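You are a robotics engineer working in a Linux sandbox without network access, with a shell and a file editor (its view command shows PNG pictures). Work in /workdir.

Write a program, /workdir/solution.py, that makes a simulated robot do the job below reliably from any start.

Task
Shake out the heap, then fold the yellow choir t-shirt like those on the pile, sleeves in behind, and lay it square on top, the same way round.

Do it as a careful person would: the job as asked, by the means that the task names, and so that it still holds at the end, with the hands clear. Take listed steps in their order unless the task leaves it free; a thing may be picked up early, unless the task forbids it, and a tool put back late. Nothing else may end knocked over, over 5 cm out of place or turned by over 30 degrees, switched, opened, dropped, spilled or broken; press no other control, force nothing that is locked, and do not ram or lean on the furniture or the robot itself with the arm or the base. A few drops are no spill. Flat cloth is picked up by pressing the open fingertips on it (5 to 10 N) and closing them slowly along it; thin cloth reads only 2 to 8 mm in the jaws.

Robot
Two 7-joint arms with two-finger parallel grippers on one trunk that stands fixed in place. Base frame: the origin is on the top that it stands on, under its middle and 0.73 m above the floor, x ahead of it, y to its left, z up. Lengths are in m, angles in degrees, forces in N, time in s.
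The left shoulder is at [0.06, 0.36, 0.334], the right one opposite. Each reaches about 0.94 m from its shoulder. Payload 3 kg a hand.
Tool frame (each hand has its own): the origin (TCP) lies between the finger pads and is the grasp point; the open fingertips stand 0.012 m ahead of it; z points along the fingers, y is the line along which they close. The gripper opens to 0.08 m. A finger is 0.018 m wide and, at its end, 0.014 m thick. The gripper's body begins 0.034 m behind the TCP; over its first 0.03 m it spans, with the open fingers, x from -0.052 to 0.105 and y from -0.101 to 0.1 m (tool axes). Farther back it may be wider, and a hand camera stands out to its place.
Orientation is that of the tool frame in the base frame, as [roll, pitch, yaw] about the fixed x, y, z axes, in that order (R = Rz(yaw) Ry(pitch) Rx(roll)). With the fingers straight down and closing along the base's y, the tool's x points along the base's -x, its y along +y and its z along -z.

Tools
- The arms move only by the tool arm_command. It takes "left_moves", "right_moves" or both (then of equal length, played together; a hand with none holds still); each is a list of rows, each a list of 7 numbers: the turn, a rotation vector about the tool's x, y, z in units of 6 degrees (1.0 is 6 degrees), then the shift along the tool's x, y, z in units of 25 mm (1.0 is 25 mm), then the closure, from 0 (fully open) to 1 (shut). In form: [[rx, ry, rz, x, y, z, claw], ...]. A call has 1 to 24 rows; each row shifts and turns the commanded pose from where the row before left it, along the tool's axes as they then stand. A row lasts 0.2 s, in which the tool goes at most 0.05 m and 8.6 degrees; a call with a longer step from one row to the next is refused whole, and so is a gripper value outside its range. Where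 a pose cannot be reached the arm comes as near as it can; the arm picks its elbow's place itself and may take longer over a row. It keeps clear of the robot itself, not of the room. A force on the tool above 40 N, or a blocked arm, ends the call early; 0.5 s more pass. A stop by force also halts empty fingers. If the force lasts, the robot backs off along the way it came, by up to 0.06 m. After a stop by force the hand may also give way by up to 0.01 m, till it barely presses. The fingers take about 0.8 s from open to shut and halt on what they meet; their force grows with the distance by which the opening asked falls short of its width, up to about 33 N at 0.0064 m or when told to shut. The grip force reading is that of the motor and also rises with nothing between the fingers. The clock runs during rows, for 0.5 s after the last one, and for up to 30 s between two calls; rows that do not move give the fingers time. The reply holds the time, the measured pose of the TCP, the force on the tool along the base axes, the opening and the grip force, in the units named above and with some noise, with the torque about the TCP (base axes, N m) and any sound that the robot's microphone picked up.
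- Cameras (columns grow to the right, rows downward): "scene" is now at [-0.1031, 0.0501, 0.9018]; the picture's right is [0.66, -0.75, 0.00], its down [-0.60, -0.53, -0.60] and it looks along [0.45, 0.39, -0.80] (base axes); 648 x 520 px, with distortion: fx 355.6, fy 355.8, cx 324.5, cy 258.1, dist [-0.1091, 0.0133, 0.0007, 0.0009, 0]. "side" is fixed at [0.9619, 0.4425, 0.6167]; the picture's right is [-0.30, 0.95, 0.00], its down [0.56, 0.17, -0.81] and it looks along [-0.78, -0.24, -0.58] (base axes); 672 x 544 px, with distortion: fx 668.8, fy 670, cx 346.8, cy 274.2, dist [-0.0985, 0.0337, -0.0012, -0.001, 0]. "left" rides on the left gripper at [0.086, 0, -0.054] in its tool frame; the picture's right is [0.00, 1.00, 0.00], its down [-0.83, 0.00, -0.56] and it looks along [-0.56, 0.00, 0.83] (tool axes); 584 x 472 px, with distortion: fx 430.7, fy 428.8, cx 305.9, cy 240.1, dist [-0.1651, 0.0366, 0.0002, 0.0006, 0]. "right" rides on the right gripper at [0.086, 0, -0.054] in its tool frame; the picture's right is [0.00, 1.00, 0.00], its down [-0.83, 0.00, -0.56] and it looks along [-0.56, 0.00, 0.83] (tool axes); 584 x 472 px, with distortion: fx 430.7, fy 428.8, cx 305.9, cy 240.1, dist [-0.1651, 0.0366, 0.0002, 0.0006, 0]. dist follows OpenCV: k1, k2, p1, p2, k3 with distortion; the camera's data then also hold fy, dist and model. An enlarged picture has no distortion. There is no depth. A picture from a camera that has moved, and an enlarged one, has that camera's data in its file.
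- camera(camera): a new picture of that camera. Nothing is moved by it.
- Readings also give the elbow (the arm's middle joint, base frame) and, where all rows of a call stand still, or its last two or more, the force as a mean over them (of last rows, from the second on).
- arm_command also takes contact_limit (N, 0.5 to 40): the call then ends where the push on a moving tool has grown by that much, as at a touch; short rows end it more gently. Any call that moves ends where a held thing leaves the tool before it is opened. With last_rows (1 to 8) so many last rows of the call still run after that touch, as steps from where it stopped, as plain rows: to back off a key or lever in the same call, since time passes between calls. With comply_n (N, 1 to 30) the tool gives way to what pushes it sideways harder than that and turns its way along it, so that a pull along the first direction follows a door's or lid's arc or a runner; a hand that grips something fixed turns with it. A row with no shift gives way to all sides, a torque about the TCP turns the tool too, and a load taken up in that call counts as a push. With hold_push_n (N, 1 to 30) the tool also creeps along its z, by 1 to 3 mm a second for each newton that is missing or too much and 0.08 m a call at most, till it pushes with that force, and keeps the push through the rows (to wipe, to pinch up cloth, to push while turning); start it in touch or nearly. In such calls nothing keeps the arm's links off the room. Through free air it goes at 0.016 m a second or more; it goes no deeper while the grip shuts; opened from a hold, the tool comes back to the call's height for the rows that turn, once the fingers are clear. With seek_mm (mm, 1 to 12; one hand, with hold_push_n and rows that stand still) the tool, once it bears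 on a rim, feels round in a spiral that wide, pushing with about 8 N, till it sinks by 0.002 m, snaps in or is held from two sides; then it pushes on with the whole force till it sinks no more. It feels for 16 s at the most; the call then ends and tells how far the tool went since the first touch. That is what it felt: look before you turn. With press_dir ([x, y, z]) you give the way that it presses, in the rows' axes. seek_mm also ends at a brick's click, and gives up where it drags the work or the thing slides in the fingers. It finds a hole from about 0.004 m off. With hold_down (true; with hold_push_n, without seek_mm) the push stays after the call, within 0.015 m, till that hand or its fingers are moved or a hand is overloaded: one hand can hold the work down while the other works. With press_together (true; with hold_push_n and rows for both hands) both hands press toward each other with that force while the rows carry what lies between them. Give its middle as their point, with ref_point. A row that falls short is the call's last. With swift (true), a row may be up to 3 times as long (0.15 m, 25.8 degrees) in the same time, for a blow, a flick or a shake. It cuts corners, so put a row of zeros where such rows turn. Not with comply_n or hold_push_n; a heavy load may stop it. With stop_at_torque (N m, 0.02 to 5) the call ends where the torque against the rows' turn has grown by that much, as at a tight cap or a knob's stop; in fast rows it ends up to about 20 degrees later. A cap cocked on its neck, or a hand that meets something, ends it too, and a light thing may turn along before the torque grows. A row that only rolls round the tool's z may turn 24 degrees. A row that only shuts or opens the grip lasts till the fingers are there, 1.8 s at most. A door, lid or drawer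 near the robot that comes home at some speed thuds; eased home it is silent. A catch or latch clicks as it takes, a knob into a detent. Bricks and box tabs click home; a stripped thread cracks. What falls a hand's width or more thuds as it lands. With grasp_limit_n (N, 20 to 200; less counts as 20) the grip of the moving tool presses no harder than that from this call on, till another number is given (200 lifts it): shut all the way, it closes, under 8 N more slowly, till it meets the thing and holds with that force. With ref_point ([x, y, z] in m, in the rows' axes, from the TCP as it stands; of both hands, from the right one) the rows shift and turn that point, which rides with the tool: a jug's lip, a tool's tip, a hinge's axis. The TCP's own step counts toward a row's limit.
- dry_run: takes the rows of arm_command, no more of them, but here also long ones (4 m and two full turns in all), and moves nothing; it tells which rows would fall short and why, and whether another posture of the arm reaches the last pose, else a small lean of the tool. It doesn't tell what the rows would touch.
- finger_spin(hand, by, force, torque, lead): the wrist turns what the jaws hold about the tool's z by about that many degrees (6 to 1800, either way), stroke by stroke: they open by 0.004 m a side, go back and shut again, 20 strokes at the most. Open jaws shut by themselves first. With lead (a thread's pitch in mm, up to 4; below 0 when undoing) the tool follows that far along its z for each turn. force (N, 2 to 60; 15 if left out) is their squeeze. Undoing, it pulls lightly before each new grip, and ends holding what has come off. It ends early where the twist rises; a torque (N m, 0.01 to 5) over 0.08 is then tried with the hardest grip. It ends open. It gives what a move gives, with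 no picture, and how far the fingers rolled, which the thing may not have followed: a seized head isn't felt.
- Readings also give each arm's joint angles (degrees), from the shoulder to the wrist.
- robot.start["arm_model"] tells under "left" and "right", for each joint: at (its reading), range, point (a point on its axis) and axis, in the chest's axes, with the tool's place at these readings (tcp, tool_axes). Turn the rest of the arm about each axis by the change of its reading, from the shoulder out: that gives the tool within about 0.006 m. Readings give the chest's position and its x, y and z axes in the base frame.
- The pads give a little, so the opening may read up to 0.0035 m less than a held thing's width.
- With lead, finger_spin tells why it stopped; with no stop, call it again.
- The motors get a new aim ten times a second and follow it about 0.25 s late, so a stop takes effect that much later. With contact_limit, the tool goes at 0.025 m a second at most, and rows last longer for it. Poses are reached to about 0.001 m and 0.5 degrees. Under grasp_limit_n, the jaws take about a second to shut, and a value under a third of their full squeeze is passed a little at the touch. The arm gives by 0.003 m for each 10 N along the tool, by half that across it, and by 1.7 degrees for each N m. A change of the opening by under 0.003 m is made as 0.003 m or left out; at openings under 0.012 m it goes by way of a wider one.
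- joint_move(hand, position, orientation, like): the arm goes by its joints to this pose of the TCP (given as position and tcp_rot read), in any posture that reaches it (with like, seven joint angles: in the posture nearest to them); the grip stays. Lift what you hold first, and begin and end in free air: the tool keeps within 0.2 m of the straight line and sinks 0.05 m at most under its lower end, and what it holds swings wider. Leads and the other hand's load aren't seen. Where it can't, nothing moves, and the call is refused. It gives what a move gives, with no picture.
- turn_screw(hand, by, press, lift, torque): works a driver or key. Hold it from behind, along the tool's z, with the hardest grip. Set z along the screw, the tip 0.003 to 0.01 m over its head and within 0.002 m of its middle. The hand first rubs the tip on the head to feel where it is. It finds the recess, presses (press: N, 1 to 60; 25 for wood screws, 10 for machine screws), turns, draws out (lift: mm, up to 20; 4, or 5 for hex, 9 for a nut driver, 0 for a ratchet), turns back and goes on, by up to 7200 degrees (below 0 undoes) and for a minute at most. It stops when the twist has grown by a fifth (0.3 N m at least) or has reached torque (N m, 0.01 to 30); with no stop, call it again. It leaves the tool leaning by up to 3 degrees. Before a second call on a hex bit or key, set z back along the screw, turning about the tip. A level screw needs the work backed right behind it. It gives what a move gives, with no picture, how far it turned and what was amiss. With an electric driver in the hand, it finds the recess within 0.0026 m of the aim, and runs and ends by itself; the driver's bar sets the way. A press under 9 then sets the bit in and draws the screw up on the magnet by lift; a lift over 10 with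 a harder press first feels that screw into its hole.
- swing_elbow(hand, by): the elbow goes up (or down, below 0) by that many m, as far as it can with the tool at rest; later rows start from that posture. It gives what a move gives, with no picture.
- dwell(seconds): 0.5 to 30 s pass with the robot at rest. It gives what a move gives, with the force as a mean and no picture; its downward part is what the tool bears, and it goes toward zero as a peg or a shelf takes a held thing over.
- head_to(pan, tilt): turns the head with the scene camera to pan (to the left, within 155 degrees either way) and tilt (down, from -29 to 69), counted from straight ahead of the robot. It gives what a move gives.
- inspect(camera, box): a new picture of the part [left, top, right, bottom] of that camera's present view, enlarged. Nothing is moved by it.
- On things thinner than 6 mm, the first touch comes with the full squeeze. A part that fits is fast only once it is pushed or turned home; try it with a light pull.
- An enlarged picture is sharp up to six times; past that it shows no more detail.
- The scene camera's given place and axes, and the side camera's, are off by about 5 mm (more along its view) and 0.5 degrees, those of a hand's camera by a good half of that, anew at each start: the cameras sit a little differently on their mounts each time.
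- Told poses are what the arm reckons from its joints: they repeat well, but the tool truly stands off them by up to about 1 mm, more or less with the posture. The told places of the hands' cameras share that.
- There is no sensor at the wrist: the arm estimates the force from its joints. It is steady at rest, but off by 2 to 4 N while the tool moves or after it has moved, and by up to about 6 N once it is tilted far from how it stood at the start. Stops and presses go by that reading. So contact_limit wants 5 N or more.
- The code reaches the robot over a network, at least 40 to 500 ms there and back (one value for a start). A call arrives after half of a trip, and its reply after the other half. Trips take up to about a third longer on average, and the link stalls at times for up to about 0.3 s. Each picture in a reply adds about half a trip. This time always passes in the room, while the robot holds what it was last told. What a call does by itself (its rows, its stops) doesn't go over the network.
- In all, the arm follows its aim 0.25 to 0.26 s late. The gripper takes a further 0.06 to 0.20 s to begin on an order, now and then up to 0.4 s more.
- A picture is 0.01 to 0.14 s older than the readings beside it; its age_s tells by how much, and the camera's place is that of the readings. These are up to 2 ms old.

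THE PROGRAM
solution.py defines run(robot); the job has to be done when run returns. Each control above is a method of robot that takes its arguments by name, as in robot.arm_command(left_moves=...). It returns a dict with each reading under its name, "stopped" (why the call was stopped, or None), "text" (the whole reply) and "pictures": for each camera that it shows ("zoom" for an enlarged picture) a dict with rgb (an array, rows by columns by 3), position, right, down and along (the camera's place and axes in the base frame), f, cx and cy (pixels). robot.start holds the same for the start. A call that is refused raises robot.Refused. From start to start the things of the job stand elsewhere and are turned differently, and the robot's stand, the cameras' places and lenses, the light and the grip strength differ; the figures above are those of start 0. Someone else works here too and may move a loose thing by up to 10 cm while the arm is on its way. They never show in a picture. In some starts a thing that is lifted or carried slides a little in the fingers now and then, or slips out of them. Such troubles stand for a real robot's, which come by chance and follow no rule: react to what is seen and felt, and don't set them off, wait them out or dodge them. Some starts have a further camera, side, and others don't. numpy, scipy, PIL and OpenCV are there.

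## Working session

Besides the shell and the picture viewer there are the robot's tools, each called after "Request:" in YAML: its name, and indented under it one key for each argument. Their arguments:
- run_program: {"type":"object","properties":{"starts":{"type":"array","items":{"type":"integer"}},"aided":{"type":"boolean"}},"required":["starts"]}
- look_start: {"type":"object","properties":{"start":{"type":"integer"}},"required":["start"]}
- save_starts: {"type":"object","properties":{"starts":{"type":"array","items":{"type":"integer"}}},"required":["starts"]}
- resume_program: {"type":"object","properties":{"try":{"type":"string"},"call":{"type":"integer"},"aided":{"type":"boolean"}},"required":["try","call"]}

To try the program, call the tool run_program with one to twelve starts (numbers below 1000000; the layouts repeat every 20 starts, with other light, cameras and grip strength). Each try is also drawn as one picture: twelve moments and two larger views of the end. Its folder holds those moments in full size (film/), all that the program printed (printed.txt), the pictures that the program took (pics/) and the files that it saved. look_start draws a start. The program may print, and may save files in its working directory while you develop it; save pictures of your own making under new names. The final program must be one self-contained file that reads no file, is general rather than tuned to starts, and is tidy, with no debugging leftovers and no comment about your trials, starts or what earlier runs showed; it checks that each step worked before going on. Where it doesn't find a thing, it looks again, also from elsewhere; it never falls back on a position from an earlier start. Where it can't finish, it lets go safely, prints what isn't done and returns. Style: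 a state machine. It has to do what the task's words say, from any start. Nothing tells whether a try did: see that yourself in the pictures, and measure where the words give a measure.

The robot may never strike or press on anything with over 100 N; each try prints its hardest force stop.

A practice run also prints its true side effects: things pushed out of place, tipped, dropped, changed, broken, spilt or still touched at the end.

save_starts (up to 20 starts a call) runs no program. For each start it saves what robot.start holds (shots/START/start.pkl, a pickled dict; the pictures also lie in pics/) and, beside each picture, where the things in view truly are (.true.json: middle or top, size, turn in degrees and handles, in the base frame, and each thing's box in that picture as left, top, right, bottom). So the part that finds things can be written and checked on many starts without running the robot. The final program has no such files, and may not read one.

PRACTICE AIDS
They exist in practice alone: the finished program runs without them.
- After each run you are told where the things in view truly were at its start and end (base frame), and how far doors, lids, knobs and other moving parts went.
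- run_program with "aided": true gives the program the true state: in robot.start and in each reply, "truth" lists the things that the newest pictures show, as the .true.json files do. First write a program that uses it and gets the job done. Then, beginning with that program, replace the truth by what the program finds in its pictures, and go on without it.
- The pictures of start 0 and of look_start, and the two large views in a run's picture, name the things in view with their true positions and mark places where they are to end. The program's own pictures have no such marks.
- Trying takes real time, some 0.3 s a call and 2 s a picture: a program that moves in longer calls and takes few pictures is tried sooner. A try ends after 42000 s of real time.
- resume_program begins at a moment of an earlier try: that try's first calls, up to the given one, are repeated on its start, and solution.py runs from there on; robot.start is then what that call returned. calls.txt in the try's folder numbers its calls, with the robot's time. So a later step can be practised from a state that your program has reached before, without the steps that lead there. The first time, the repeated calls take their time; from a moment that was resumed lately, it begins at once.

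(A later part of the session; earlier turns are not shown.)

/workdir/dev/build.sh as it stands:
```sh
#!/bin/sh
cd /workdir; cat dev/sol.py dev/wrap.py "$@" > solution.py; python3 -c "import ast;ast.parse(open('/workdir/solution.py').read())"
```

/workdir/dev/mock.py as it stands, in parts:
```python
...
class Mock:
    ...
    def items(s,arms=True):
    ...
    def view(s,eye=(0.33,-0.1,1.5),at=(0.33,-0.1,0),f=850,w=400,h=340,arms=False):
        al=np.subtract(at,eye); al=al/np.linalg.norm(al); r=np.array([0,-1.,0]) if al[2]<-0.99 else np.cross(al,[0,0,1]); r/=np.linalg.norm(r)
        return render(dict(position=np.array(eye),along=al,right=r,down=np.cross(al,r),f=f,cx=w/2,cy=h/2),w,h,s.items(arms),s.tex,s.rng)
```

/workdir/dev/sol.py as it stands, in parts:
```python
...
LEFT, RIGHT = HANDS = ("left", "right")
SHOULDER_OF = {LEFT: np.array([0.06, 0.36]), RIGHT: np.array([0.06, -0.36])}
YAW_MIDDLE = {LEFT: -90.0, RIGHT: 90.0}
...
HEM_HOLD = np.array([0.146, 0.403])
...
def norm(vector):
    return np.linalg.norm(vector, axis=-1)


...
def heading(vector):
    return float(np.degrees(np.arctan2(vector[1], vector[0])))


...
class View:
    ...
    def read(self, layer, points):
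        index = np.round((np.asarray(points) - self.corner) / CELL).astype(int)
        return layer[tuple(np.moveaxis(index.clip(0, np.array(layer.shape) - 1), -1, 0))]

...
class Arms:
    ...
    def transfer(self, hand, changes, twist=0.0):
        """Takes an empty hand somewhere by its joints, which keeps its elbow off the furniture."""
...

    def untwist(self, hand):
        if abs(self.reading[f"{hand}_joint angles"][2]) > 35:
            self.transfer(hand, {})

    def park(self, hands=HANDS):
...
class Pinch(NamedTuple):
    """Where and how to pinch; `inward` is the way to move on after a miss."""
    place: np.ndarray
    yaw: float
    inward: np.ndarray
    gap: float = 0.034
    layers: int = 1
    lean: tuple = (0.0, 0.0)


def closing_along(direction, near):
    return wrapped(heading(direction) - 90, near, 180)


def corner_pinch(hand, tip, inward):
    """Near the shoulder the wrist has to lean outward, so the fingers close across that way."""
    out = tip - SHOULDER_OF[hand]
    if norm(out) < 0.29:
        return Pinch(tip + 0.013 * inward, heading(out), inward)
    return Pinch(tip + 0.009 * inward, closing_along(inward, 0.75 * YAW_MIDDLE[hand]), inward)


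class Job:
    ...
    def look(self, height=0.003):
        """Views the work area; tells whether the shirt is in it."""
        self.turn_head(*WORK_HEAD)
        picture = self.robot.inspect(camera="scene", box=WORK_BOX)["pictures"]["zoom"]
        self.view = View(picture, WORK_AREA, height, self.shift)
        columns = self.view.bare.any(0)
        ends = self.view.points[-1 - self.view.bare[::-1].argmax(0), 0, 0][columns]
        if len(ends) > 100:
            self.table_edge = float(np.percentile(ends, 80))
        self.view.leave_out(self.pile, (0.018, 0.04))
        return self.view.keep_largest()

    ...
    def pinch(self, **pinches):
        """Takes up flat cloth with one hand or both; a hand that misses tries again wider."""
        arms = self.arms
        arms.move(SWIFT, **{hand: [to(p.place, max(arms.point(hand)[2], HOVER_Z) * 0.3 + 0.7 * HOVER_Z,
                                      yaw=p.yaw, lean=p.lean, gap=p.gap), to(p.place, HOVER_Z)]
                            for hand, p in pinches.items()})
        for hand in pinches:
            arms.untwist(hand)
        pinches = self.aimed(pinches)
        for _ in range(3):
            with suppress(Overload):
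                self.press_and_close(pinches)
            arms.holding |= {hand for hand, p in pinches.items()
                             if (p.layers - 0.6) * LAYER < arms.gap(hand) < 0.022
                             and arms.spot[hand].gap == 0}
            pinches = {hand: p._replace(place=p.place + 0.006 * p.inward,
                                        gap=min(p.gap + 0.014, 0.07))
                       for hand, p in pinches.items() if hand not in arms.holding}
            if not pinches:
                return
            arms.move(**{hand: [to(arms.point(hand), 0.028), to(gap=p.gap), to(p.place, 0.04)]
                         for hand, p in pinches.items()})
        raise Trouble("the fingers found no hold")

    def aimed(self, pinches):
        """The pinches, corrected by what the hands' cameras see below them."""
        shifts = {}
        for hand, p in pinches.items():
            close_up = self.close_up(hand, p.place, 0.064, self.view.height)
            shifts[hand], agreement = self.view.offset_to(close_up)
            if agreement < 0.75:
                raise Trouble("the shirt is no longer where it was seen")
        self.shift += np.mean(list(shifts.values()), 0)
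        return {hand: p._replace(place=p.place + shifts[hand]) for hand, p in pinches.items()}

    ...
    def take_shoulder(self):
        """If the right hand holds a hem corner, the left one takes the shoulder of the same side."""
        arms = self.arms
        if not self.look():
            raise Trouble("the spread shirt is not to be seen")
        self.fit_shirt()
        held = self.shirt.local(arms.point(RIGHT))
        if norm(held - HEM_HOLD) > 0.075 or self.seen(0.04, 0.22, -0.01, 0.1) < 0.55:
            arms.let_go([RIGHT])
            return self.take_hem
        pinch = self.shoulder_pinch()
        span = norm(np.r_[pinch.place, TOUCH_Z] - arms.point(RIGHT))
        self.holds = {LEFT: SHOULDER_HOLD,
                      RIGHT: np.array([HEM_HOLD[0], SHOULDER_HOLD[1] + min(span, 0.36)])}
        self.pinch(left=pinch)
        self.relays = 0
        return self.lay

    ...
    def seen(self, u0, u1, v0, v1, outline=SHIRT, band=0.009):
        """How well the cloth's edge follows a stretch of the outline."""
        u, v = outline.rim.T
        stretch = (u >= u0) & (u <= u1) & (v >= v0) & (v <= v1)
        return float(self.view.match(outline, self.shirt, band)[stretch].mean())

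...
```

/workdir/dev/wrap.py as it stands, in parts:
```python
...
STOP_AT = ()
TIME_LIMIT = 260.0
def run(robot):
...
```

View /workdir/dev/v.png

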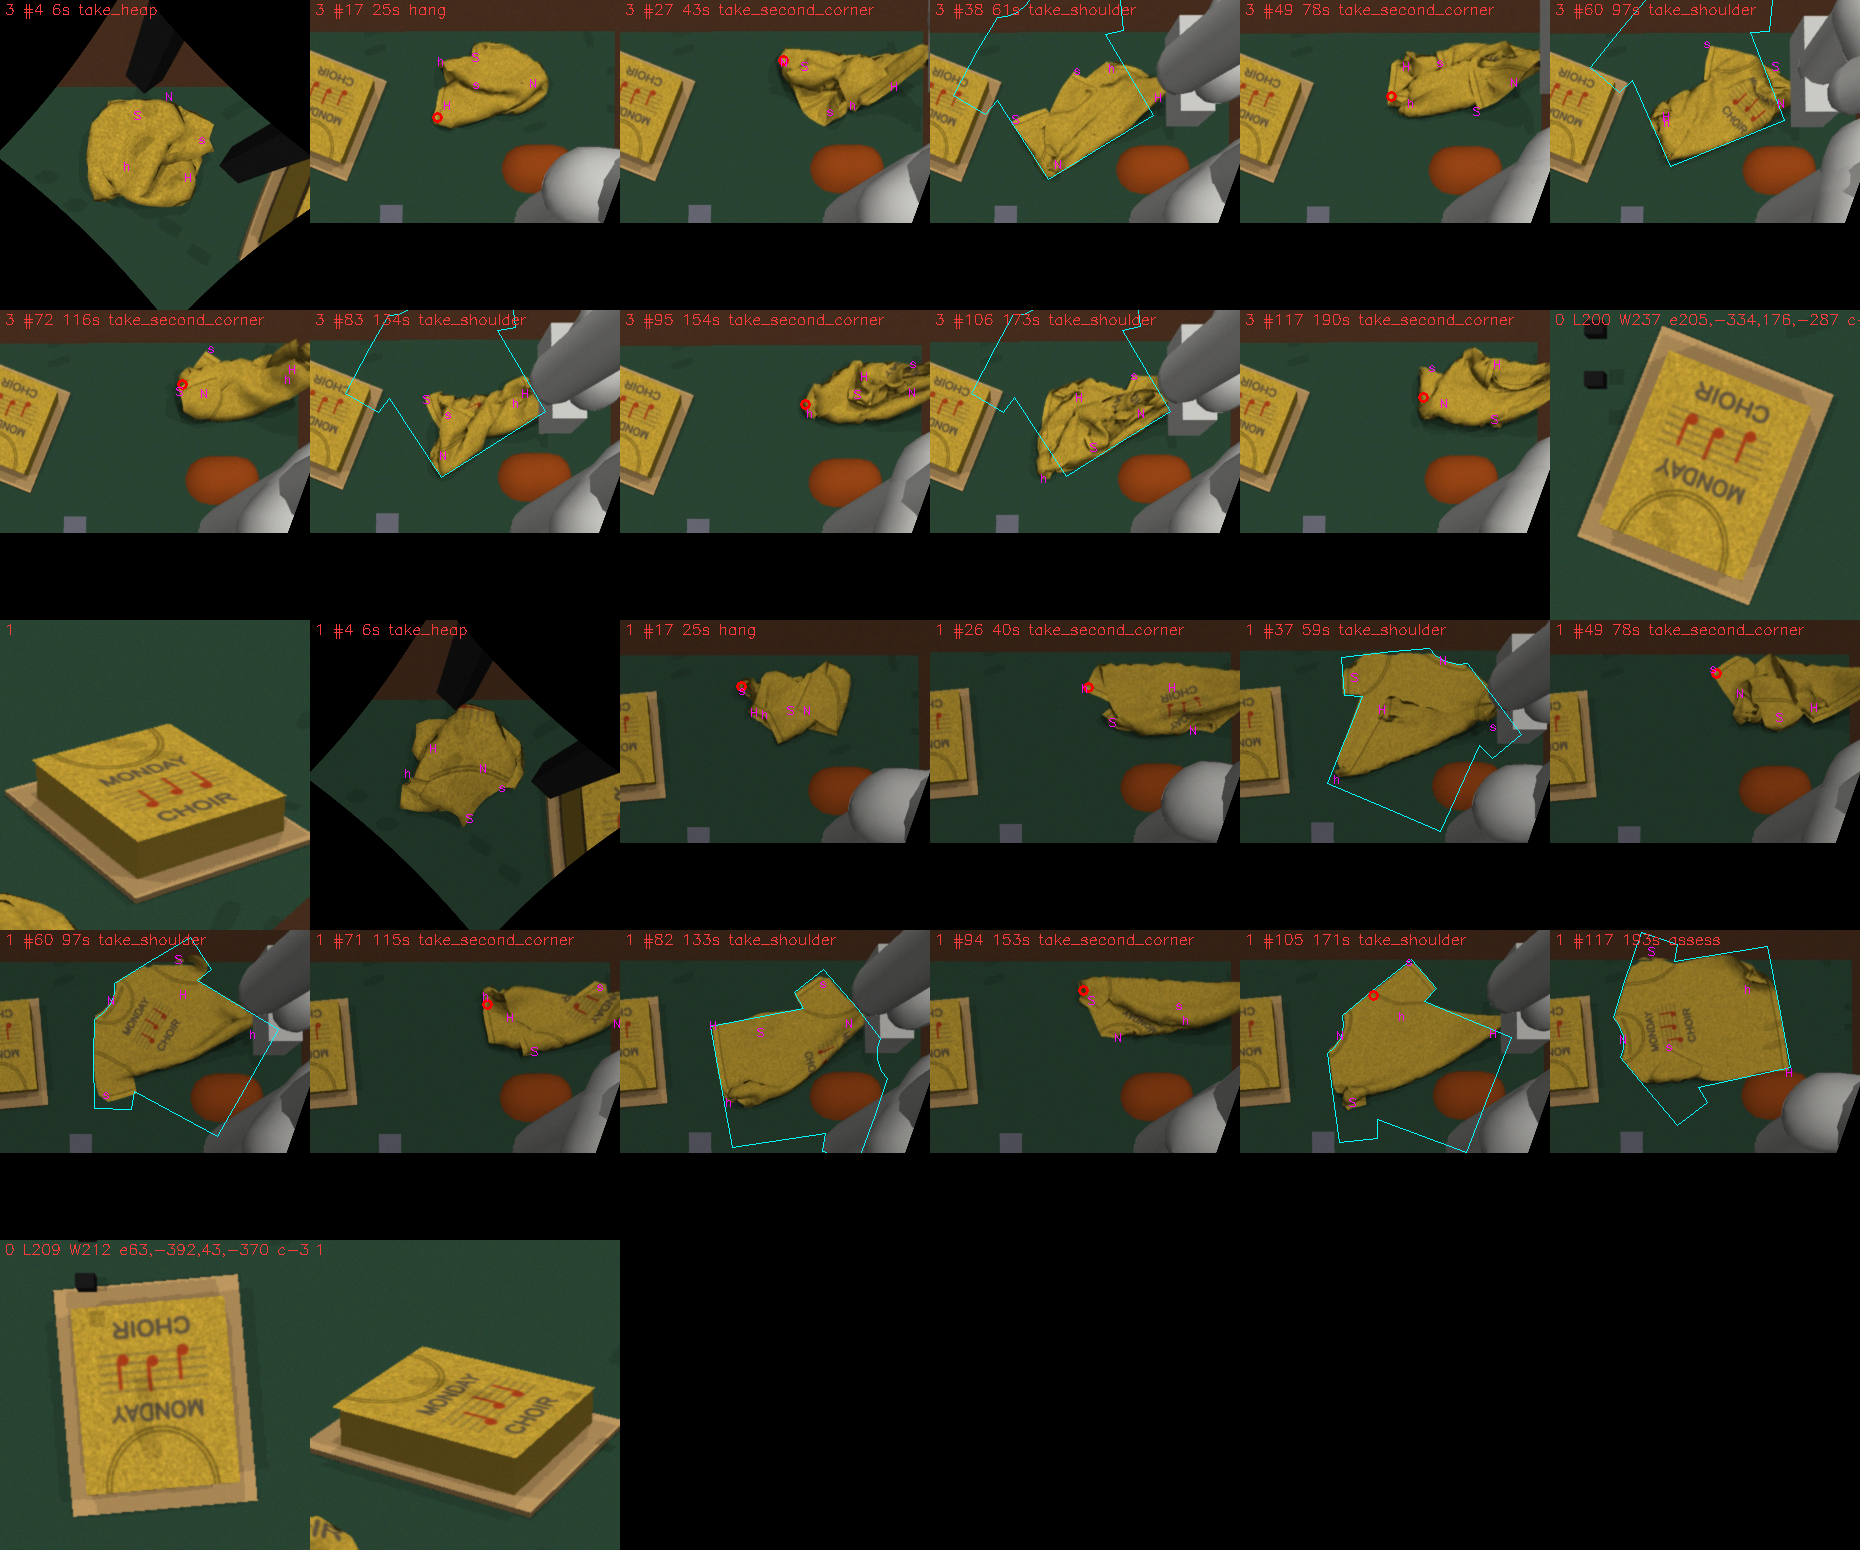

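```bash
cd /workdir/dev; grep -E "==|fit|seen|print_up|length" /tmp/m/r0_1/log.txt | cut -c1-120; grep -n "layers" mock.py | head
```

```text
== survey after #0 t=0.0 holding=[]
    fit [0.3, 0.207] 5.5 match 0.851
    fit [0.397, 0.437] 72.5 match 0.446
== take_heap after #0 t=0.0 holding=[]
== hang after #9 t=12.0 holding=['left']
    length 0.314 [[0.4099999964237213, -0.008999999612569809, 0.38100001215934753], [0.41100001335144043, 0.003000000026
== hang after #21 t=31.2 holding=['right']
    length 0.5 [[0.48100000619888306, -0.07699999958276749, 0.3089999854564667], [0.44600000977516174, -0.07299999892711
== take_second_corner after #25 t=40.1 holding=['right']
== spread after #30 t=46.1 holding=['left', 'right']
== take_shoulder after #36 t=58.8 holding=['right']
    fit [0.531, -0.323] 157.0 match 0.323
    print_up False red 0 right at [0.162, 0.117]
== take_hem after #38 t=60.2 holding=[]
== hang after #44 t=69.1 holding=['right']
    length 0.5 [[0.3930000066757202, 0.03099999949336052, 0.42399999499320984], [0.4090000092983246, -0.0640000030398368
== take_second_corner after #48 t=78.2 holding=['right']
== spread after #53 t=84.2 holding=['left', 'right']
== take_shoulder after #59 t=96.6 holding=['right']
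    fit [0.441, -0.062] -119.5 match 0.354
    print_up True red 277 right at [0.106, 0.353]
    seen (0.04, 0.22, -0.01, 0.1) 0.452
== take_hem after #61 t=97.9 holding=[]
== hang after #66 t=105.3 holding=['right']
    length 0.498 [[0.367000013589859, -0.04100000113248825, 0.18799999356269836], [0.4320000112056732, -0.07699999958276
== take_second_corner after #70 t=114.3 holding=['right']
== spread after #75 t=120.4 holding=['left', 'right']
== take_shoulder after #81 t=132.9 holding=['right']
    fit [0.298, -0.463] 100.0 match 0.427
    print_up True red 74 right at [-0.071, 0.047]
== take_hem after #83 t=134.2 holding=[]
== hang after #89 t=143.5 holding=['right']
    length 0.5 [[0.41200000047683716, -0.04899999871850014, 0.5889999866485596], [0.3659999966621399, -0.034000001847743
== take_second_corner after #93 t=152.7 holding=['right']
== spread after #98 t=158.7 holding=['left', 'right']
== take_shoulder after #104 t=171.0 holding=['right']
    fit [0.357, -0.038] -111.5 match 0.387
    print_up False red 0 right at [0.147, 0.367]
    seen (0.04, 0.22, -0.01, 0.1) 1.0
== lay after #109 t=176.8 holding=['left', 'right']
== assess after #113 t=186.9 holding=[]
    fit [0.351, 0.033] -79.5 match 0.494
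    print_up True red 280 right at [-0.038, 0.586]
    seen (0.04, 0.135, -0.01, 0.06) 1.0
    seen (0.0, 0.2, 0.3, 0.5) 0.321
== take_hem after #117 t=192.6 holding=[]
== hang after #122 t=198.9 holding=['right']
    length 0.5 [[0.36000001430511475, -0.08299999684095383, 0.36500000953674316], [0.38999998569488525, -0.0560000017285
11:    def __init__(s,n,seed=0,layers='auto',heap=True,ik=True,slip=0.0,tmu=0.6,film=None,**kw):
12:        s.rng=np.random.default_rng(seed*100+n); s.layers=layers; s.useik=ik; s.slip=slip; s.film=film; s.frames=[]
50:        if pressed and k.any() and (s.layers=='top' or s.layers=='auto' and all(on)):
```

```bash
cd /workdir/dev; python3 - <<'E'
s=open('sol.py').read()
s=s.replace('''    def untwist(self, hand):
        if abs(self.reading[f"{hand}_joint angles"][2]) > 35:
            self.transfer(hand, {})
''','''    def untwist(self, hand, twist):
        if abs(self.reading[f"{hand}_joint angles"][2] - twist) > 25:
            self.transfer(hand, {}, twist)
''')
s=s.replace('''        for hand in pinches:
            arms.untwist(hand)''','''        for hand, p in pinches.items():
            arms.untwist(hand, p.twist)''')
s=s.replace('''    lean: tuple = (0.0, 0.0)

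''','''    lean: tuple = (0.0, 0.0)
    twist: float = 0.0

''')
s=s.replace('''    out = tip - SHOULDER_OF[hand]
    if norm(out) < 0.29:
        return Pinch(tip + 0.013 * inward, heading(out), inward)
    return Pinch(tip + 0.009 * inward, closing_along(inward, 0.75 * YAW_MIDDLE[hand]), inward)''','''    out = tip - SHOULDER_OF[hand]
    twist = 0.7 * heading(out) if hand == RIGHT else 0.0
    if norm(out) < 0.29:
        return Pinch(tip + 0.013 * inward, heading(out), inward, twist=twist)
    return Pinch(tip + 0.009 * inward, closing_along(inward, 0.75 * YAW_MIDDLE[hand]), inward,
                 twist=twist)''')
s=s.replace("self.seen(0.04, 0.22, -0.01, 0.1) < 0.55","self.seen(0.04, 0.18, -0.01, 0.08) < 0.45")
open('sol.py','w').write(s)
E
./build.sh; python3 keval.py "range(20)"; python3 mrun.py "[(0,1),(10,2),(5,3),(18,4)]" "dict(layers='auto',limit=200,flat=None)" 2>&1 | tail -60
```

```text
park0     meet    4@3 (8,8) own   99@18 wall    1@18 shelf  209@12 err    0@0  rate    0@0  l3    0@0  r3    0@0  jm 40
inward    meet  139@5 (6,5) own   92@1  wall   85@6  shelf  207@12 err    0@13 rate   12@5  l3   11@5  r3  -18@5  jm 0
park1     meet  132@5 (8,1) own   91@15 wall   98@0  shelf  209@12 err    0@7  rate   19@5  l3   10@5  r3  -13@5  jm 40
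side      meet  155@5 (6,5) own  193@0  wall  148@0  shelf  209@12 err    0@9  rate   15@7  l3   -7@5  r3    0@18 jm 20
outward   meet   58@5 (8,1) own   21@1  wall    4@1  shelf  204@14 err    0@7  rate   17@7  l3   23@1  r3  -23@5  jm 0
park2     meet  149@5 (6,5) own  193@0  wall  133@18 shelf  209@12 err    0@5  rate   13@0  l3    9@1  r3  -14@5  jm 40
halve     meet   15@5 (5,6) own   66@5  wall   74@5  shelf   90@7  err    0@8  rate   30@16 l3  -11@11 r3  -46@6  jm 20
fold      meet   12@5 (5,6) own   99@5  wall   93@0  shelf  184@5  err    0@6  rate   25@16 l3   24@6  r3  -52@6  jm 60
stack     meet   -6@13(5,6) own   97@5  wall   60@5  shelf  109@18 err    0@6  rate   31@7  l3   27@6  r3   67@18 jm 0
park3     meet   -1@13(5,6) own  152@5  wall  133@18 shelf  207@9  err    0@0  rate    0@0  l3    0@0  r3    0@0  jm 80
--- 0,1 t=212 real=133 L195 W231 e66,-375,32,-333 c-294 h18
survey take_heap hang hang take_second_corner spread take_shoulder take_hem hang take_second_corner spread take_shoulder take_hem hang take_second_corner spread take_shoulder take_hem hang take_second_corner spread take_shoulder take_hem hang take_second_corner spread
Not done: the shirt does not lie folded on the pile.

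--- 10,2 t=215 real=136 L202 W207 e127,-416,100,-398 c-349 h14
survey take_heap hang hang take_second_corner spread take_shoulder take_hem hang take_second_corner spread take_shoulder take_hem hang take_second_corner spread take_shoulder take_hem hang take_second_corner spread take_shoulder take_hem hang take_second_corner spread
Not done: the shirt does not lie folded on the pile.

--- 5,3 t=218 real=142 L186 W244 e217,-304,174,-249 c-259 h42
survey take_heap hang hang take_second_corner spread take_shoulder take_hem hang take_second_corner spread take_shoulder take_hem hang take_second_corner spread take_shoulder take_hem hang hang hang take_second_corner spread
   !! t=74.7 room/own right  [0.207 0.028 0.133] [ 0.41 -0.31  0.31] [-98.  74. 121. 149. -56.  91. -34.]
   !! t=77.2 room/own right  [ 0.065 -0.01   0.116] [ 0.41 -0.57  0.12] [-126.   85.   88.  148.  -89.   85.  -69.]
   !! t=79.6 room/own right  [ 0.065 -0.01   0.116] [ 0.41 -0.57  0.12] [-126.   85.   88.  148.  -89.   85.  -69.]
   !! t=81.7 room/own right  [ 0.065 -0.01   0.116] [ 0.41 -0.57  0.12] [-126.   85.   88.  148.  -89.   85.  -69.]
   !! t=83.8 room/own right  [0.173 0.013 0.157] [ 0.46 -0.42  0.29] [-104.   78.  113.  141.  -64.   95.  -49.]
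   !! t=89.2 room/own right  [0.232 0.048 0.093] [ 0.44 -0.34  0.09] [-93.  70.  82. 152. -87.  68. -33.]
   !! t=91.3 room/own right  [0.15  0.    0.035] [ 0.36 -0.38  0.07] [-110.   67.   80.  163.  -91.   67.  -39.]
   !! t=93.4 room/own right joint [0.15  0.    0.035] [ 0.36 -0.38  0.07] [-110.   67.   80.  163.  -91.   67.  -39.]
   !! t=95.8 room/own right  [0.151 0.    0.035] [ 0.36 -0.37  0.07] [-110.   67.   80.  163.  -91.   67.  -39.]
   !! t=98.0 room/own right  [0.204 0.03  0.028] [ 0.3  -0.28  0.14] [-99.  63. 100. 167. -63.  75. -22.]
Not done: the shirt does not lie folded on the pile.

--- 18,4 t=213 real=136 L204 W196 e158,-358,133,-351 c-347 h21
survey take_heap hang hang take_second_corner spread take_shoulder take_hem hang take_second_corner spread take_shoulder take_hem hang take_second_corner spread take_shoulder take_hem hang take_second_corner spread take_shoulder take_hem hang take_second_corner spread
   !! t=0.0 room/own left joint [1.000e-03 1.001e+00 9.900e-02] [0.33 0.48 0.29] [  7. -52. -30. 165. -26.  66.  -2.]
Not done: the shirt does not lie folded on the pile.
```

```bash
cd /workdir/dev; for r in r5_3 r0_1 r10_2 r18_4; do echo $r; grep -E "==|pinch r| r[0-9]+ \[" /tmp/m/$r/log.txt | sed -E 's/.*\| r[0-9]+ (\[[^]]*\]).*(q3=-?[0-9]+).*/\1 \2/; s/ after.*//' | tr '\n' ' ' | sed 's/== take_hem/\n== take_hem/g' | cut -c1-900; echo; done; python3 sheet.py /tmp/m/r10_2 /tmp/m/r0_1 /tmp/m/r18_4
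```

```text
r5_3
== survey == take_heap [0.42, -0.55, 0.25] q3=-22 == hang     pinch right [0.325, -0.118] yaw 21.938 [0.325, -0.118, 0.11] q3=38 [0.325, -0.112, 0.015] q3=8 [0.325, -0.112, 0.038] q3=18 == hang [0.41, -0.05, 0.6] q3=26 [0.41, -0.05, 0.6] q3=26 [0.41, -0.518, 0.12] q3=-13 == take_second_corner == spread [0.597, -0.343, 0.42] q3=4 [0.597, -0.343, 0.42] q3=4 [0.36, -0.383, 0.07] q3=1 == take_shoulder [0.36, -0.383, 0.07] q3=1 
== take_hem [0.36, -0.383, 0.15] q3=1     pinch right [0.161, -0.102] yaw 71.301 [0.161, -0.102, 0.11] q3=62 [0.151, -0.104, 0.016] q3=31 [0.151, -0.104, 0.039] q3=45 == hang [0.41, -0.05, 0.6] q3=124 [0.41, -0.05, 0.6] q3=124 [0.41, -0.568, 0.12] q3=88 == take_second_corner == spread [0.587, -0.336, 0.42] q3=112 [0.587, -0.336, 0.42] q3=112 [0.36, -0.376, 0.07] q3=80 == take_shoulder [0.36, -0.376, 0.07] q3=80 
== take_hem [0.36, -0.376, 0.15] q3=99     pinch right [0.193, -0.096] yaw 75.082 [0.193, -0.096, 0.11] q3=95 [0.193, -0.096, 0.11] q3=35 [0.211, -0.09, 0.015] q3=-7 [0.211, -0.09, 0.038] q3=9 == hang [0.41, -0.05, 0.6] q3=18 [0.41, -0.05, 0.6] q3=18 [0.41, -0.576, 0.12] q3=-30 == take_second_corner == spread [0.597, -0.342, 0.42] q3=-9 [0.597, -0.342, 0.42] q3=-9 [0.36, -0.382, 0.07] q3=-13 == take_shoulder [0.36, -0.382, 0.07] q3=-13 
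== take_hem [0.36, -0.382, 0.15] q3=-13     pinch right [0.234, -0.085] yaw 13.2 [0.234, -0.085, 0.11] q3=34 [0.234, -0.085, 0.015] q3=-2 [0.234, -0.085, 0.038] q3=11 == hang [0.41, -0.05, 0.6] q3=13 [0.41, -0.05, 0.6] q3=13 [0.41, -0.34, 0.07] q3=-7 [0.41, -0.34, 0.07] q3=-7 [0.41, -0.34, 0.17] q3=-9 [0.42, -0.55, 0.25] q3=-22     pinch right [0.459, -0.079] yaw 7.686 [0.459, -0.079, 0.11] q3=21 [0.463, -0.071, 0.015] q3=13 [0.463, -0.071, 0.038] q3=15 == hang [0.41, -0.05, 0.6] q3=24 [0.41, -0.05, 0.6] q3=24 [0.41, -0.34, 0.07] q3=5 [0.41, -0.34, 0.07] q3=5 [0.41, -0.34, 0.17] q3=7 [0.42, -0.55, 0.25] q3=-22     pinch right [0.4, -0.084] yaw 25.684 [0.4, -0.084, 0.11] q3=27 [0.4, -0.09, 0.015] q3=12 [0.4, -0.09, 0.038] q3=17 == hang [0.41, -0.05, 0.6] q3=26 [0.41, -0.05, 0.6] q3=26 [0.41, -0.53, 0.12] q3=-14 == take_second_corner == spread [0.597, -0.349, 0.42] q3=2 [0.597, -0.349, 0.4

r0_1
== survey == take_heap [0.42, -0.55, 0.25] q3=-22 == hang     pinch right [0.453, -0.105] yaw -7.265 [0.453, -0.105, 0.11] q3=23 [0.461, -0.111, 0.015] q3=13 [0.461, -0.111, 0.038] q3=16 == hang [0.41, -0.05, 0.6] q3=26 [0.41, -0.05, 0.6] q3=26 [0.41, -0.59, 0.12] q3=-21 == take_second_corner == spread [0.595, -0.387, 0.42] q3=-3 [0.595, -0.387, 0.42] q3=-3 [0.36, -0.427, 0.07] q3=-8 == take_shoulder [0.36, -0.427, 0.07] q3=-8 
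== take_hem [0.36, -0.427, 0.15] q3=-8     pinch right [0.241, -0.048] yaw 33.019 [0.241, -0.048, 0.11] q3=49 [0.233, -0.04, 0.015] q3=14 [0.233, -0.04, 0.038] q3=23 == hang [0.41, -0.05, 0.6] q3=24 [0.41, -0.05, 0.6] q3=24 [0.41, -0.59, 0.12] q3=-23 == take_second_corner == spread [0.591, -0.372, 0.42] q3=-4 [0.591, -0.372, 0.42] q3=-4 [0.36, -0.412, 0.07] q3=-8 == take_shoulder [0.36, -0.412, 0.07] q3=-8 
== take_hem [0.36, -0.412, 0.15] q3=-9     pinch right [0.399, -0.055] yaw -18.391 [0.399, -0.054, 0.11] q3=30 [0.399, -0.05, 0.015] q3=16 [0.399, -0.05, 0.038] q3=20 == hang [0.41, -0.05, 0.6] q3=25 [0.41, -0.05, 0.6] q3=25 [0.41, -0.58, 0.12] q3=-21 == take_second_corner == spread [0.595, -0.358, 0.42] q3=-2 [0.595, -0.358, 0.42] q3=-2 [0.36, -0.398, 0.07] q3=-5 == take_shoulder [0.36, -0.398, 0.07] q3=-5 
== take_hem [0.36, -0.398, 0.15] q3=-5     pinch right [0.397, -0.058] yaw 148.272 [0.397, -0.058, 0.11] q3=14 [0.409, -0.048, 0.015] q3=7 [0.409, -0.048, 0.038] q3=9 == hang [0.41, -0.05, 0.6] q3=16 [0.41, -0.05, 0.6] q3=16 [0.41, -0.59, 0.12] q3=-34 == take_second_corner == spread [0.595, -0.377, 0.42] q3=-16 [0.595, -0.377, 0.42] q3=-16 [0.36, -0.417, 0.07] q3=-20 == take_shoulder [0.36, -0.417, 0.07] q3=-20 
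== take_hem [0.36, -0.417, 0.15] q3=-20     pinch right [0.487, -0.194] yaw 100.041 [0.487, -0.194, 0.11] q3=-6 [0.495, -0.196, 0.015] q3=-3 [0.495, -0.196, 0.038] q3=-4 == hang [0.41, -0.05, 0.6] q3=3 [0.41, -0.05, 0.6] q3=3 [0.41, -0.524, 0.12] q3=-46 == take_second_corner == spread [0.601, -0.381, 0.42] q3=-28 [0.601, -0.381, 0.42] q3=-28 [0.36, -0.421, 0.07] q3=-34 [0.38, -0.15, 0.08] q3=-3 [0.38, -0.15, 0.08] q3=-3 [0.38, -0.15, 0.17] q3=-4 [0.42, -0.55, 0.25] q3=-22 

r10_2
== survey == take_heap [0.42, -0.55, 0.25] q3=-22 == hang     pinch right [0.461, -0.099] yaw -7.968 [0.461, -0.099, 0.11] q3=22 [0.469, -0.095, 0.015] q3=13 [0.469, -0.095, 0.038] q3=16 == hang [0.41, -0.05, 0.6] q3=25 [0.41, -0.05, 0.6] q3=25 [0.41, -0.528, 0.12] q3=-15 == take_second_corner == spread [0.597, -0.341, 0.42] q3=2 [0.597, -0.341, 0.42] q3=2 [0.36, -0.381, 0.07] q3=-0 == take_shoulder [0.36, -0.381, 0.07] q3=-0 
== take_hem [0.36, -0.381, 0.15] q3=-0     pinch right [0.518, -0.283] yaw 109.894 [0.518, -0.283, 0.11] q3=5 [0.514, -0.283, 0.015] q3=3 [0.514, -0.283, 0.038] q3=4 == hang [0.41, -0.05, 0.6] q3=21 [0.41, -0.05, 0.6] q3=21 [0.41, -0.574, 0.12] q3=-25 == take_second_corner == spread [0.599, -0.377, 0.42] q3=-8 [0.599, -0.377, 0.42] q3=-8 [0.36, -0.417, 0.07] q3=-11 == take_shoulder [0.36, -0.417, 0.07] q3=-12 
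== take_hem [0.36, -0.417, 0.15] q3=-12     pinch right [0.489, -0.092] yaw 131.903 [0.489, -0.092, 0.11] q3=6 [0.491, -0.09, 0.015] q3=3 [0.491, -0.09, 0.038] q3=4 == hang [0.41, -0.05, 0.6] q3=10 [0.41, -0.05, 0.6] q3=10 [0.41, -0.574, 0.12] q3=-40 == take_second_corner == spread [0.601, -0.355, 0.42] q3=-20 [0.601, -0.355, 0.42] q3=-20 [0.36, -0.395, 0.07] q3=-25 == take_shoulder [0.36, -0.395, 0.07] q3=-25 
== take_hem [0.36, -0.395, 0.15] q3=-24     pinch right [0.208, -0.081] yaw 59.577 [0.208, -0.081, 0.11] q3=4 [0.208, -0.08, 0.11] q3=37 [0.204, -0.069, 0.015] q3=-1 [0.204, -0.069, 0.038] q3=13 == hang [0.41, -0.05, 0.6] q3=18 [0.41, -0.05, 0.6] q3=18 [0.41, -0.59, 0.12] q3=-31 == take_second_corner == spread [0.593, -0.349, 0.42] q3=-10 [0.593, -0.349, 0.42] q3=-10 [0.36, -0.389, 0.07] q3=-14 == take_shoulder [0.36, -0.389, 0.07] q3=-14 
== take_hem [0.36, -0.389, 0.15] q3=-14     pinch right [0.225, -0.088] yaw 19.874 [0.225, -0.088, 0.11] q3=32 [0.239, -0.08, 0.015] q3=-2 [0.239, -0.08, 0.038] q3=11 == hang [0.41, -0.05, 0.6] q3=14 [0.41, -0.05, 0.6] q3=14 [0.41, -0.508, 0.12] q3=-28 == take_second_corner == spread [0.603, -0.374, 0.42] q3=-14 [0.603, -0.374, 0.42] q3=-14 [0.36, -0.414, 0.07] q3=-18 [0.38, -0.15, 0.08] q3=10 [0.38, -0.15, 0.08] q3=10 [0.38, -0.15, 0.17] q3=13 [0.42, -0.55, 0.25] q3=-22 

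r18_4
== survey == take_heap [0.42, -0.55, 0.25] q3=-22 == hang     pinch right [0.391, -0.085] yaw 9.27 [0.391, -0.085, 0.11] q3=31 [0.383, -0.087, 0.015] q3=13 [0.383, -0.087, 0.038] q3=19 == hang [0.41, -0.05, 0.6] q3=26 [0.41, -0.05, 0.6] q3=27 [0.41, -0.536, 0.12] q3=-14 == take_second_corner == spread [0.595, -0.372, 0.42] q3=2 [0.595, -0.372, 0.42] q3=2 [0.36, -0.412, 0.07] q3=-2 == take_shoulder [0.36, -0.412, 0.07] q3=-2 
== take_hem [0.36, -0.412, 0.15] q3=-2     pinch right [0.316, -0.079] yaw -1.1 [0.316, -0.079, 0.11] q3=54 [0.322, -0.065, 0.015] q3=20 [0.322, -0.065, 0.038] q3=28 == hang [0.41, -0.05, 0.6] q3=31 [0.41, -0.05, 0.6] q3=31 [0.41, -0.562, 0.12] q3=-11 == take_second_corner == spread [0.603, -0.374, 0.42] q3=6 [0.603, -0.374, 0.42] q3=6 [0.36, -0.414, 0.07] q3=3 == take_shoulder [0.36, -0.414, 0.07] q3=3 
== take_hem [0.36, -0.414, 0.15] q3=3     pinch right [0.478, -0.129] yaw 121.752 [0.478, -0.129, 0.11] q3=20 [0.47, -0.125, 0.015] q3=11 [0.47, -0.125, 0.038] q3=14 == hang [0.41, -0.05, 0.6] q3=28 [0.41, -0.05, 0.6] q3=28 [0.41, -0.59, 0.12] q3=-17 == take_second_corner == spread [0.593, -0.383, 0.42] q3=0 [0.593, -0.383, 0.42] q3=0 [0.36, -0.423, 0.07] q3=-3 == take_shoulder [0.36, -0.423, 0.07] q3=-3 
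== take_hem [0.36, -0.423, 0.15] q3=-4     pinch right [0.52, -0.283] yaw 63.438 [0.52, -0.283, 0.11] q3=9 [0.516, -0.275, 0.015] q3=5 [0.516, -0.275, 0.038] q3=6 == hang [0.41, -0.05, 0.6] q3=24 [0.41, -0.05, 0.6] q3=24 [0.41, -0.58, 0.12] q3=-23 == take_second_corner == spread [0.597, -0.381, 0.42] q3=-5 [0.597, -0.381, 0.42] q3=-5 [0.36, -0.421, 0.07] q3=-9 == take_shoulder [0.36, -0.421, 0.07] q3=-9 
== take_hem [0.36, -0.421, 0.15] q3=-10     pinch right [0.183, -0.053] yaw 53.168 [0.183, -0.053, 0.11] q3=46 [0.185, -0.053, 0.015] q3=5 [0.185, -0.053, 0.038] q3=18 == hang [0.41, -0.05, 0.6] q3=20 [0.41, -0.05, 0.6] q3=20 [0.41, -0.59, 0.12] q3=-29 == take_second_corner == spread [0.599, -0.343, 0.42] q3=-8 [0.599, -0.343, 0.42] q3=-8 [0.36, -0.383, 0.07] q3=-11 [0.38, -0.15, 0.08] q3=13 [0.38, -0.15, 0.08] q3=13 [0.38, -0.15, 0.17] q3=16 [0.42, -0.55, 0.25] q3=-22 
```

View /workdir/dev/v.png

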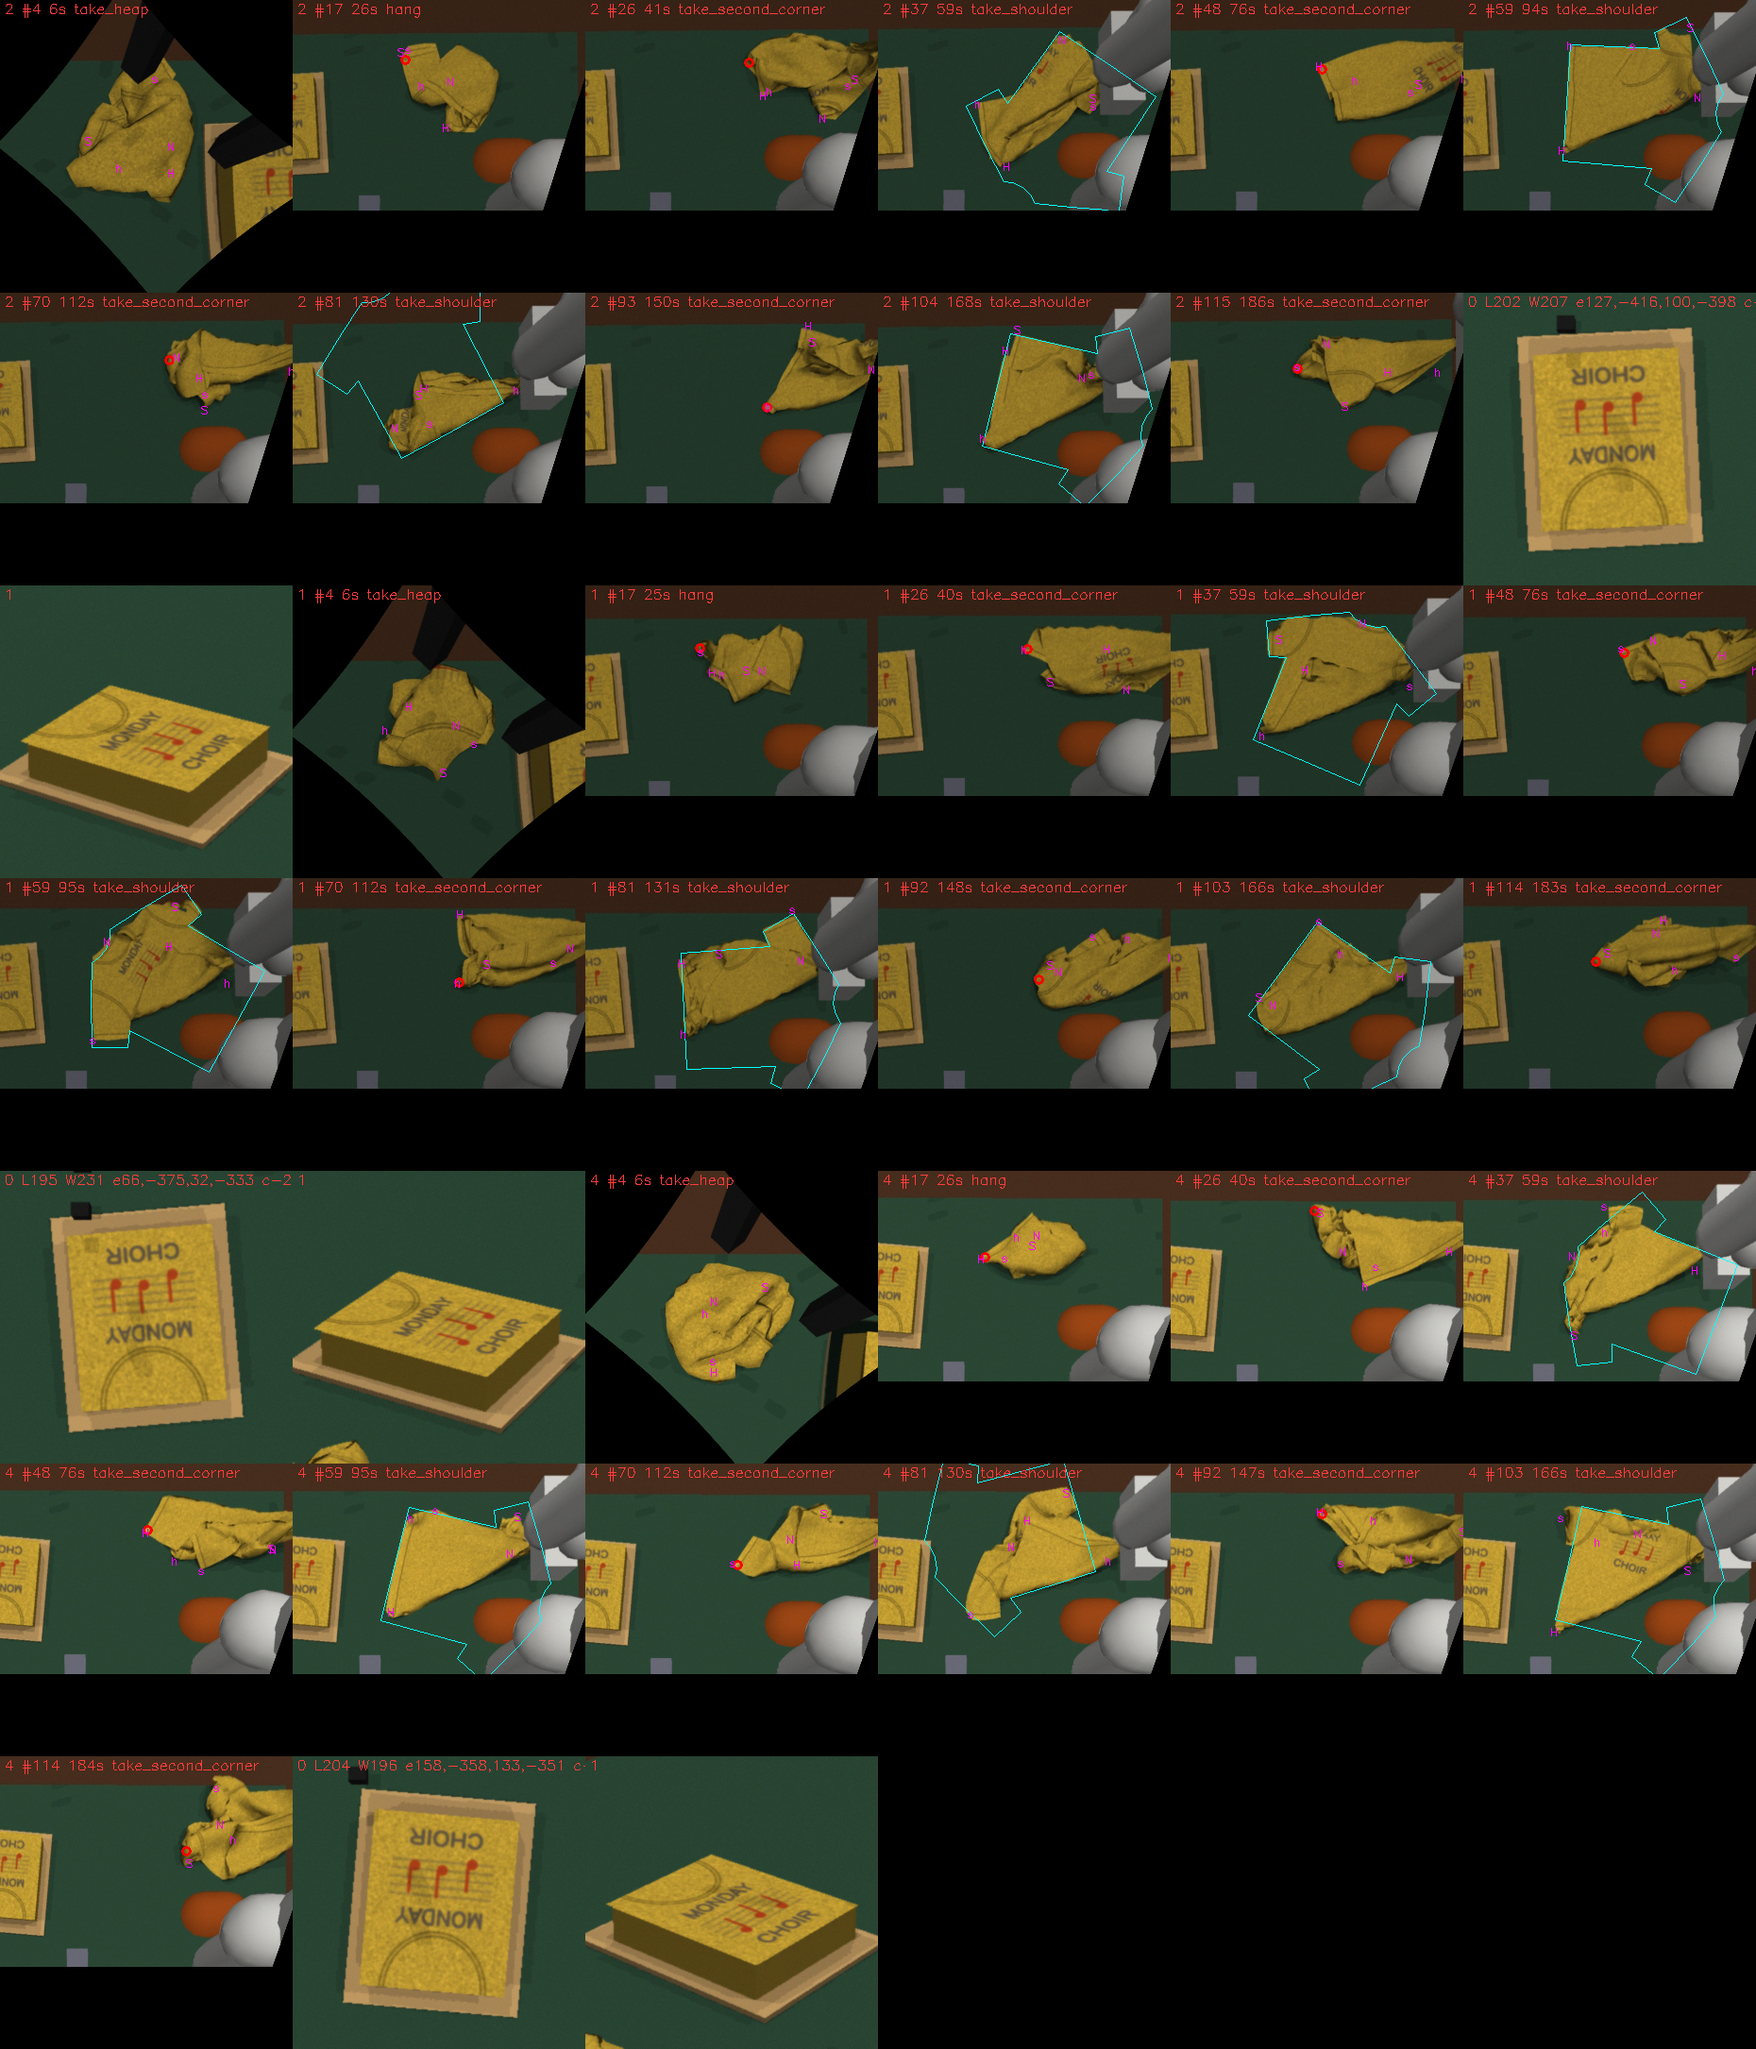

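```bash
cd /workdir/dev; python3 - <<'E'
s=open('sol.py').read()
s=s.replace("twist = 0.7 * heading(out) if hand == RIGHT else 0.0","twist = min(0.55 * heading(out), 28) if hand == RIGHT else 0.0")
s=s.replace('[2] - twist) > 25:','[2] - twist) > 22:')
s=s.replace("if norm(held - HEM_HOLD) > 0.075 or self.seen(0.04, 0.18, -0.01, 0.08) < 0.45:","if norm(held - HEM_HOLD) > 0.11 or self.seen(0.04, 0.18, -0.01, 0.08, band=0.014) < 0.35:")
s=s.replace('''            self.table_edge = float(np.percentile(ends, 80))
''','''            self.table_edge = float(np.percentile(ends, 80))
        self.view.bare |= (self.view.points[..., 0] > self.table_edge - 0.006) & ~self.view.cloth
''')
open('sol.py','w').write(s)
E
sed -i 's/^TIME_LIMIT = 260.0/TIME_LIMIT = 215.0/' wrap.py; ./build.sh; python3 mrun.py "[(0,1),(18,4)]" "dict(layers='auto',limit=200,flat=None)" 2>&1 | tail -60
```

```text
--- 0,1 t=216 real=129 L222 W199 e11,-373,5,-363 c-284 h27
survey take_heap hang hang take_second_corner spread take_shoulder take_hem hang take_second_corner spread take_shoulder lay assess take_hem hang take_second_corner spread take_shoulder lay assess take_hem hang take_second_corner spread
   !! t=105.9 room/own right  [0.016 0.191 0.093] [ 0.21 -0.34  0.42] [  9. -48.  -2. 146.  -0. 121. -94.]
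Not done: the shirt does not lie folded on the pile.

--- 18,4 t=212 real=142 L171 W209 e142,-345,83,-324 c-378 h13
survey take_heap hang hang take_second_corner spread take_shoulder lay assess take_hem hang hang take_second_corner spread take_shoulder take_hem hang hang hang
   !! t=0.0 room/own left joint [1.000e-03 1.001e+00 9.900e-02] [0.33 0.48 0.29] [  7. -52. -30. 165. -26.  66.  -2.]
Not done: the shirt does not lie folded on the pile.
```

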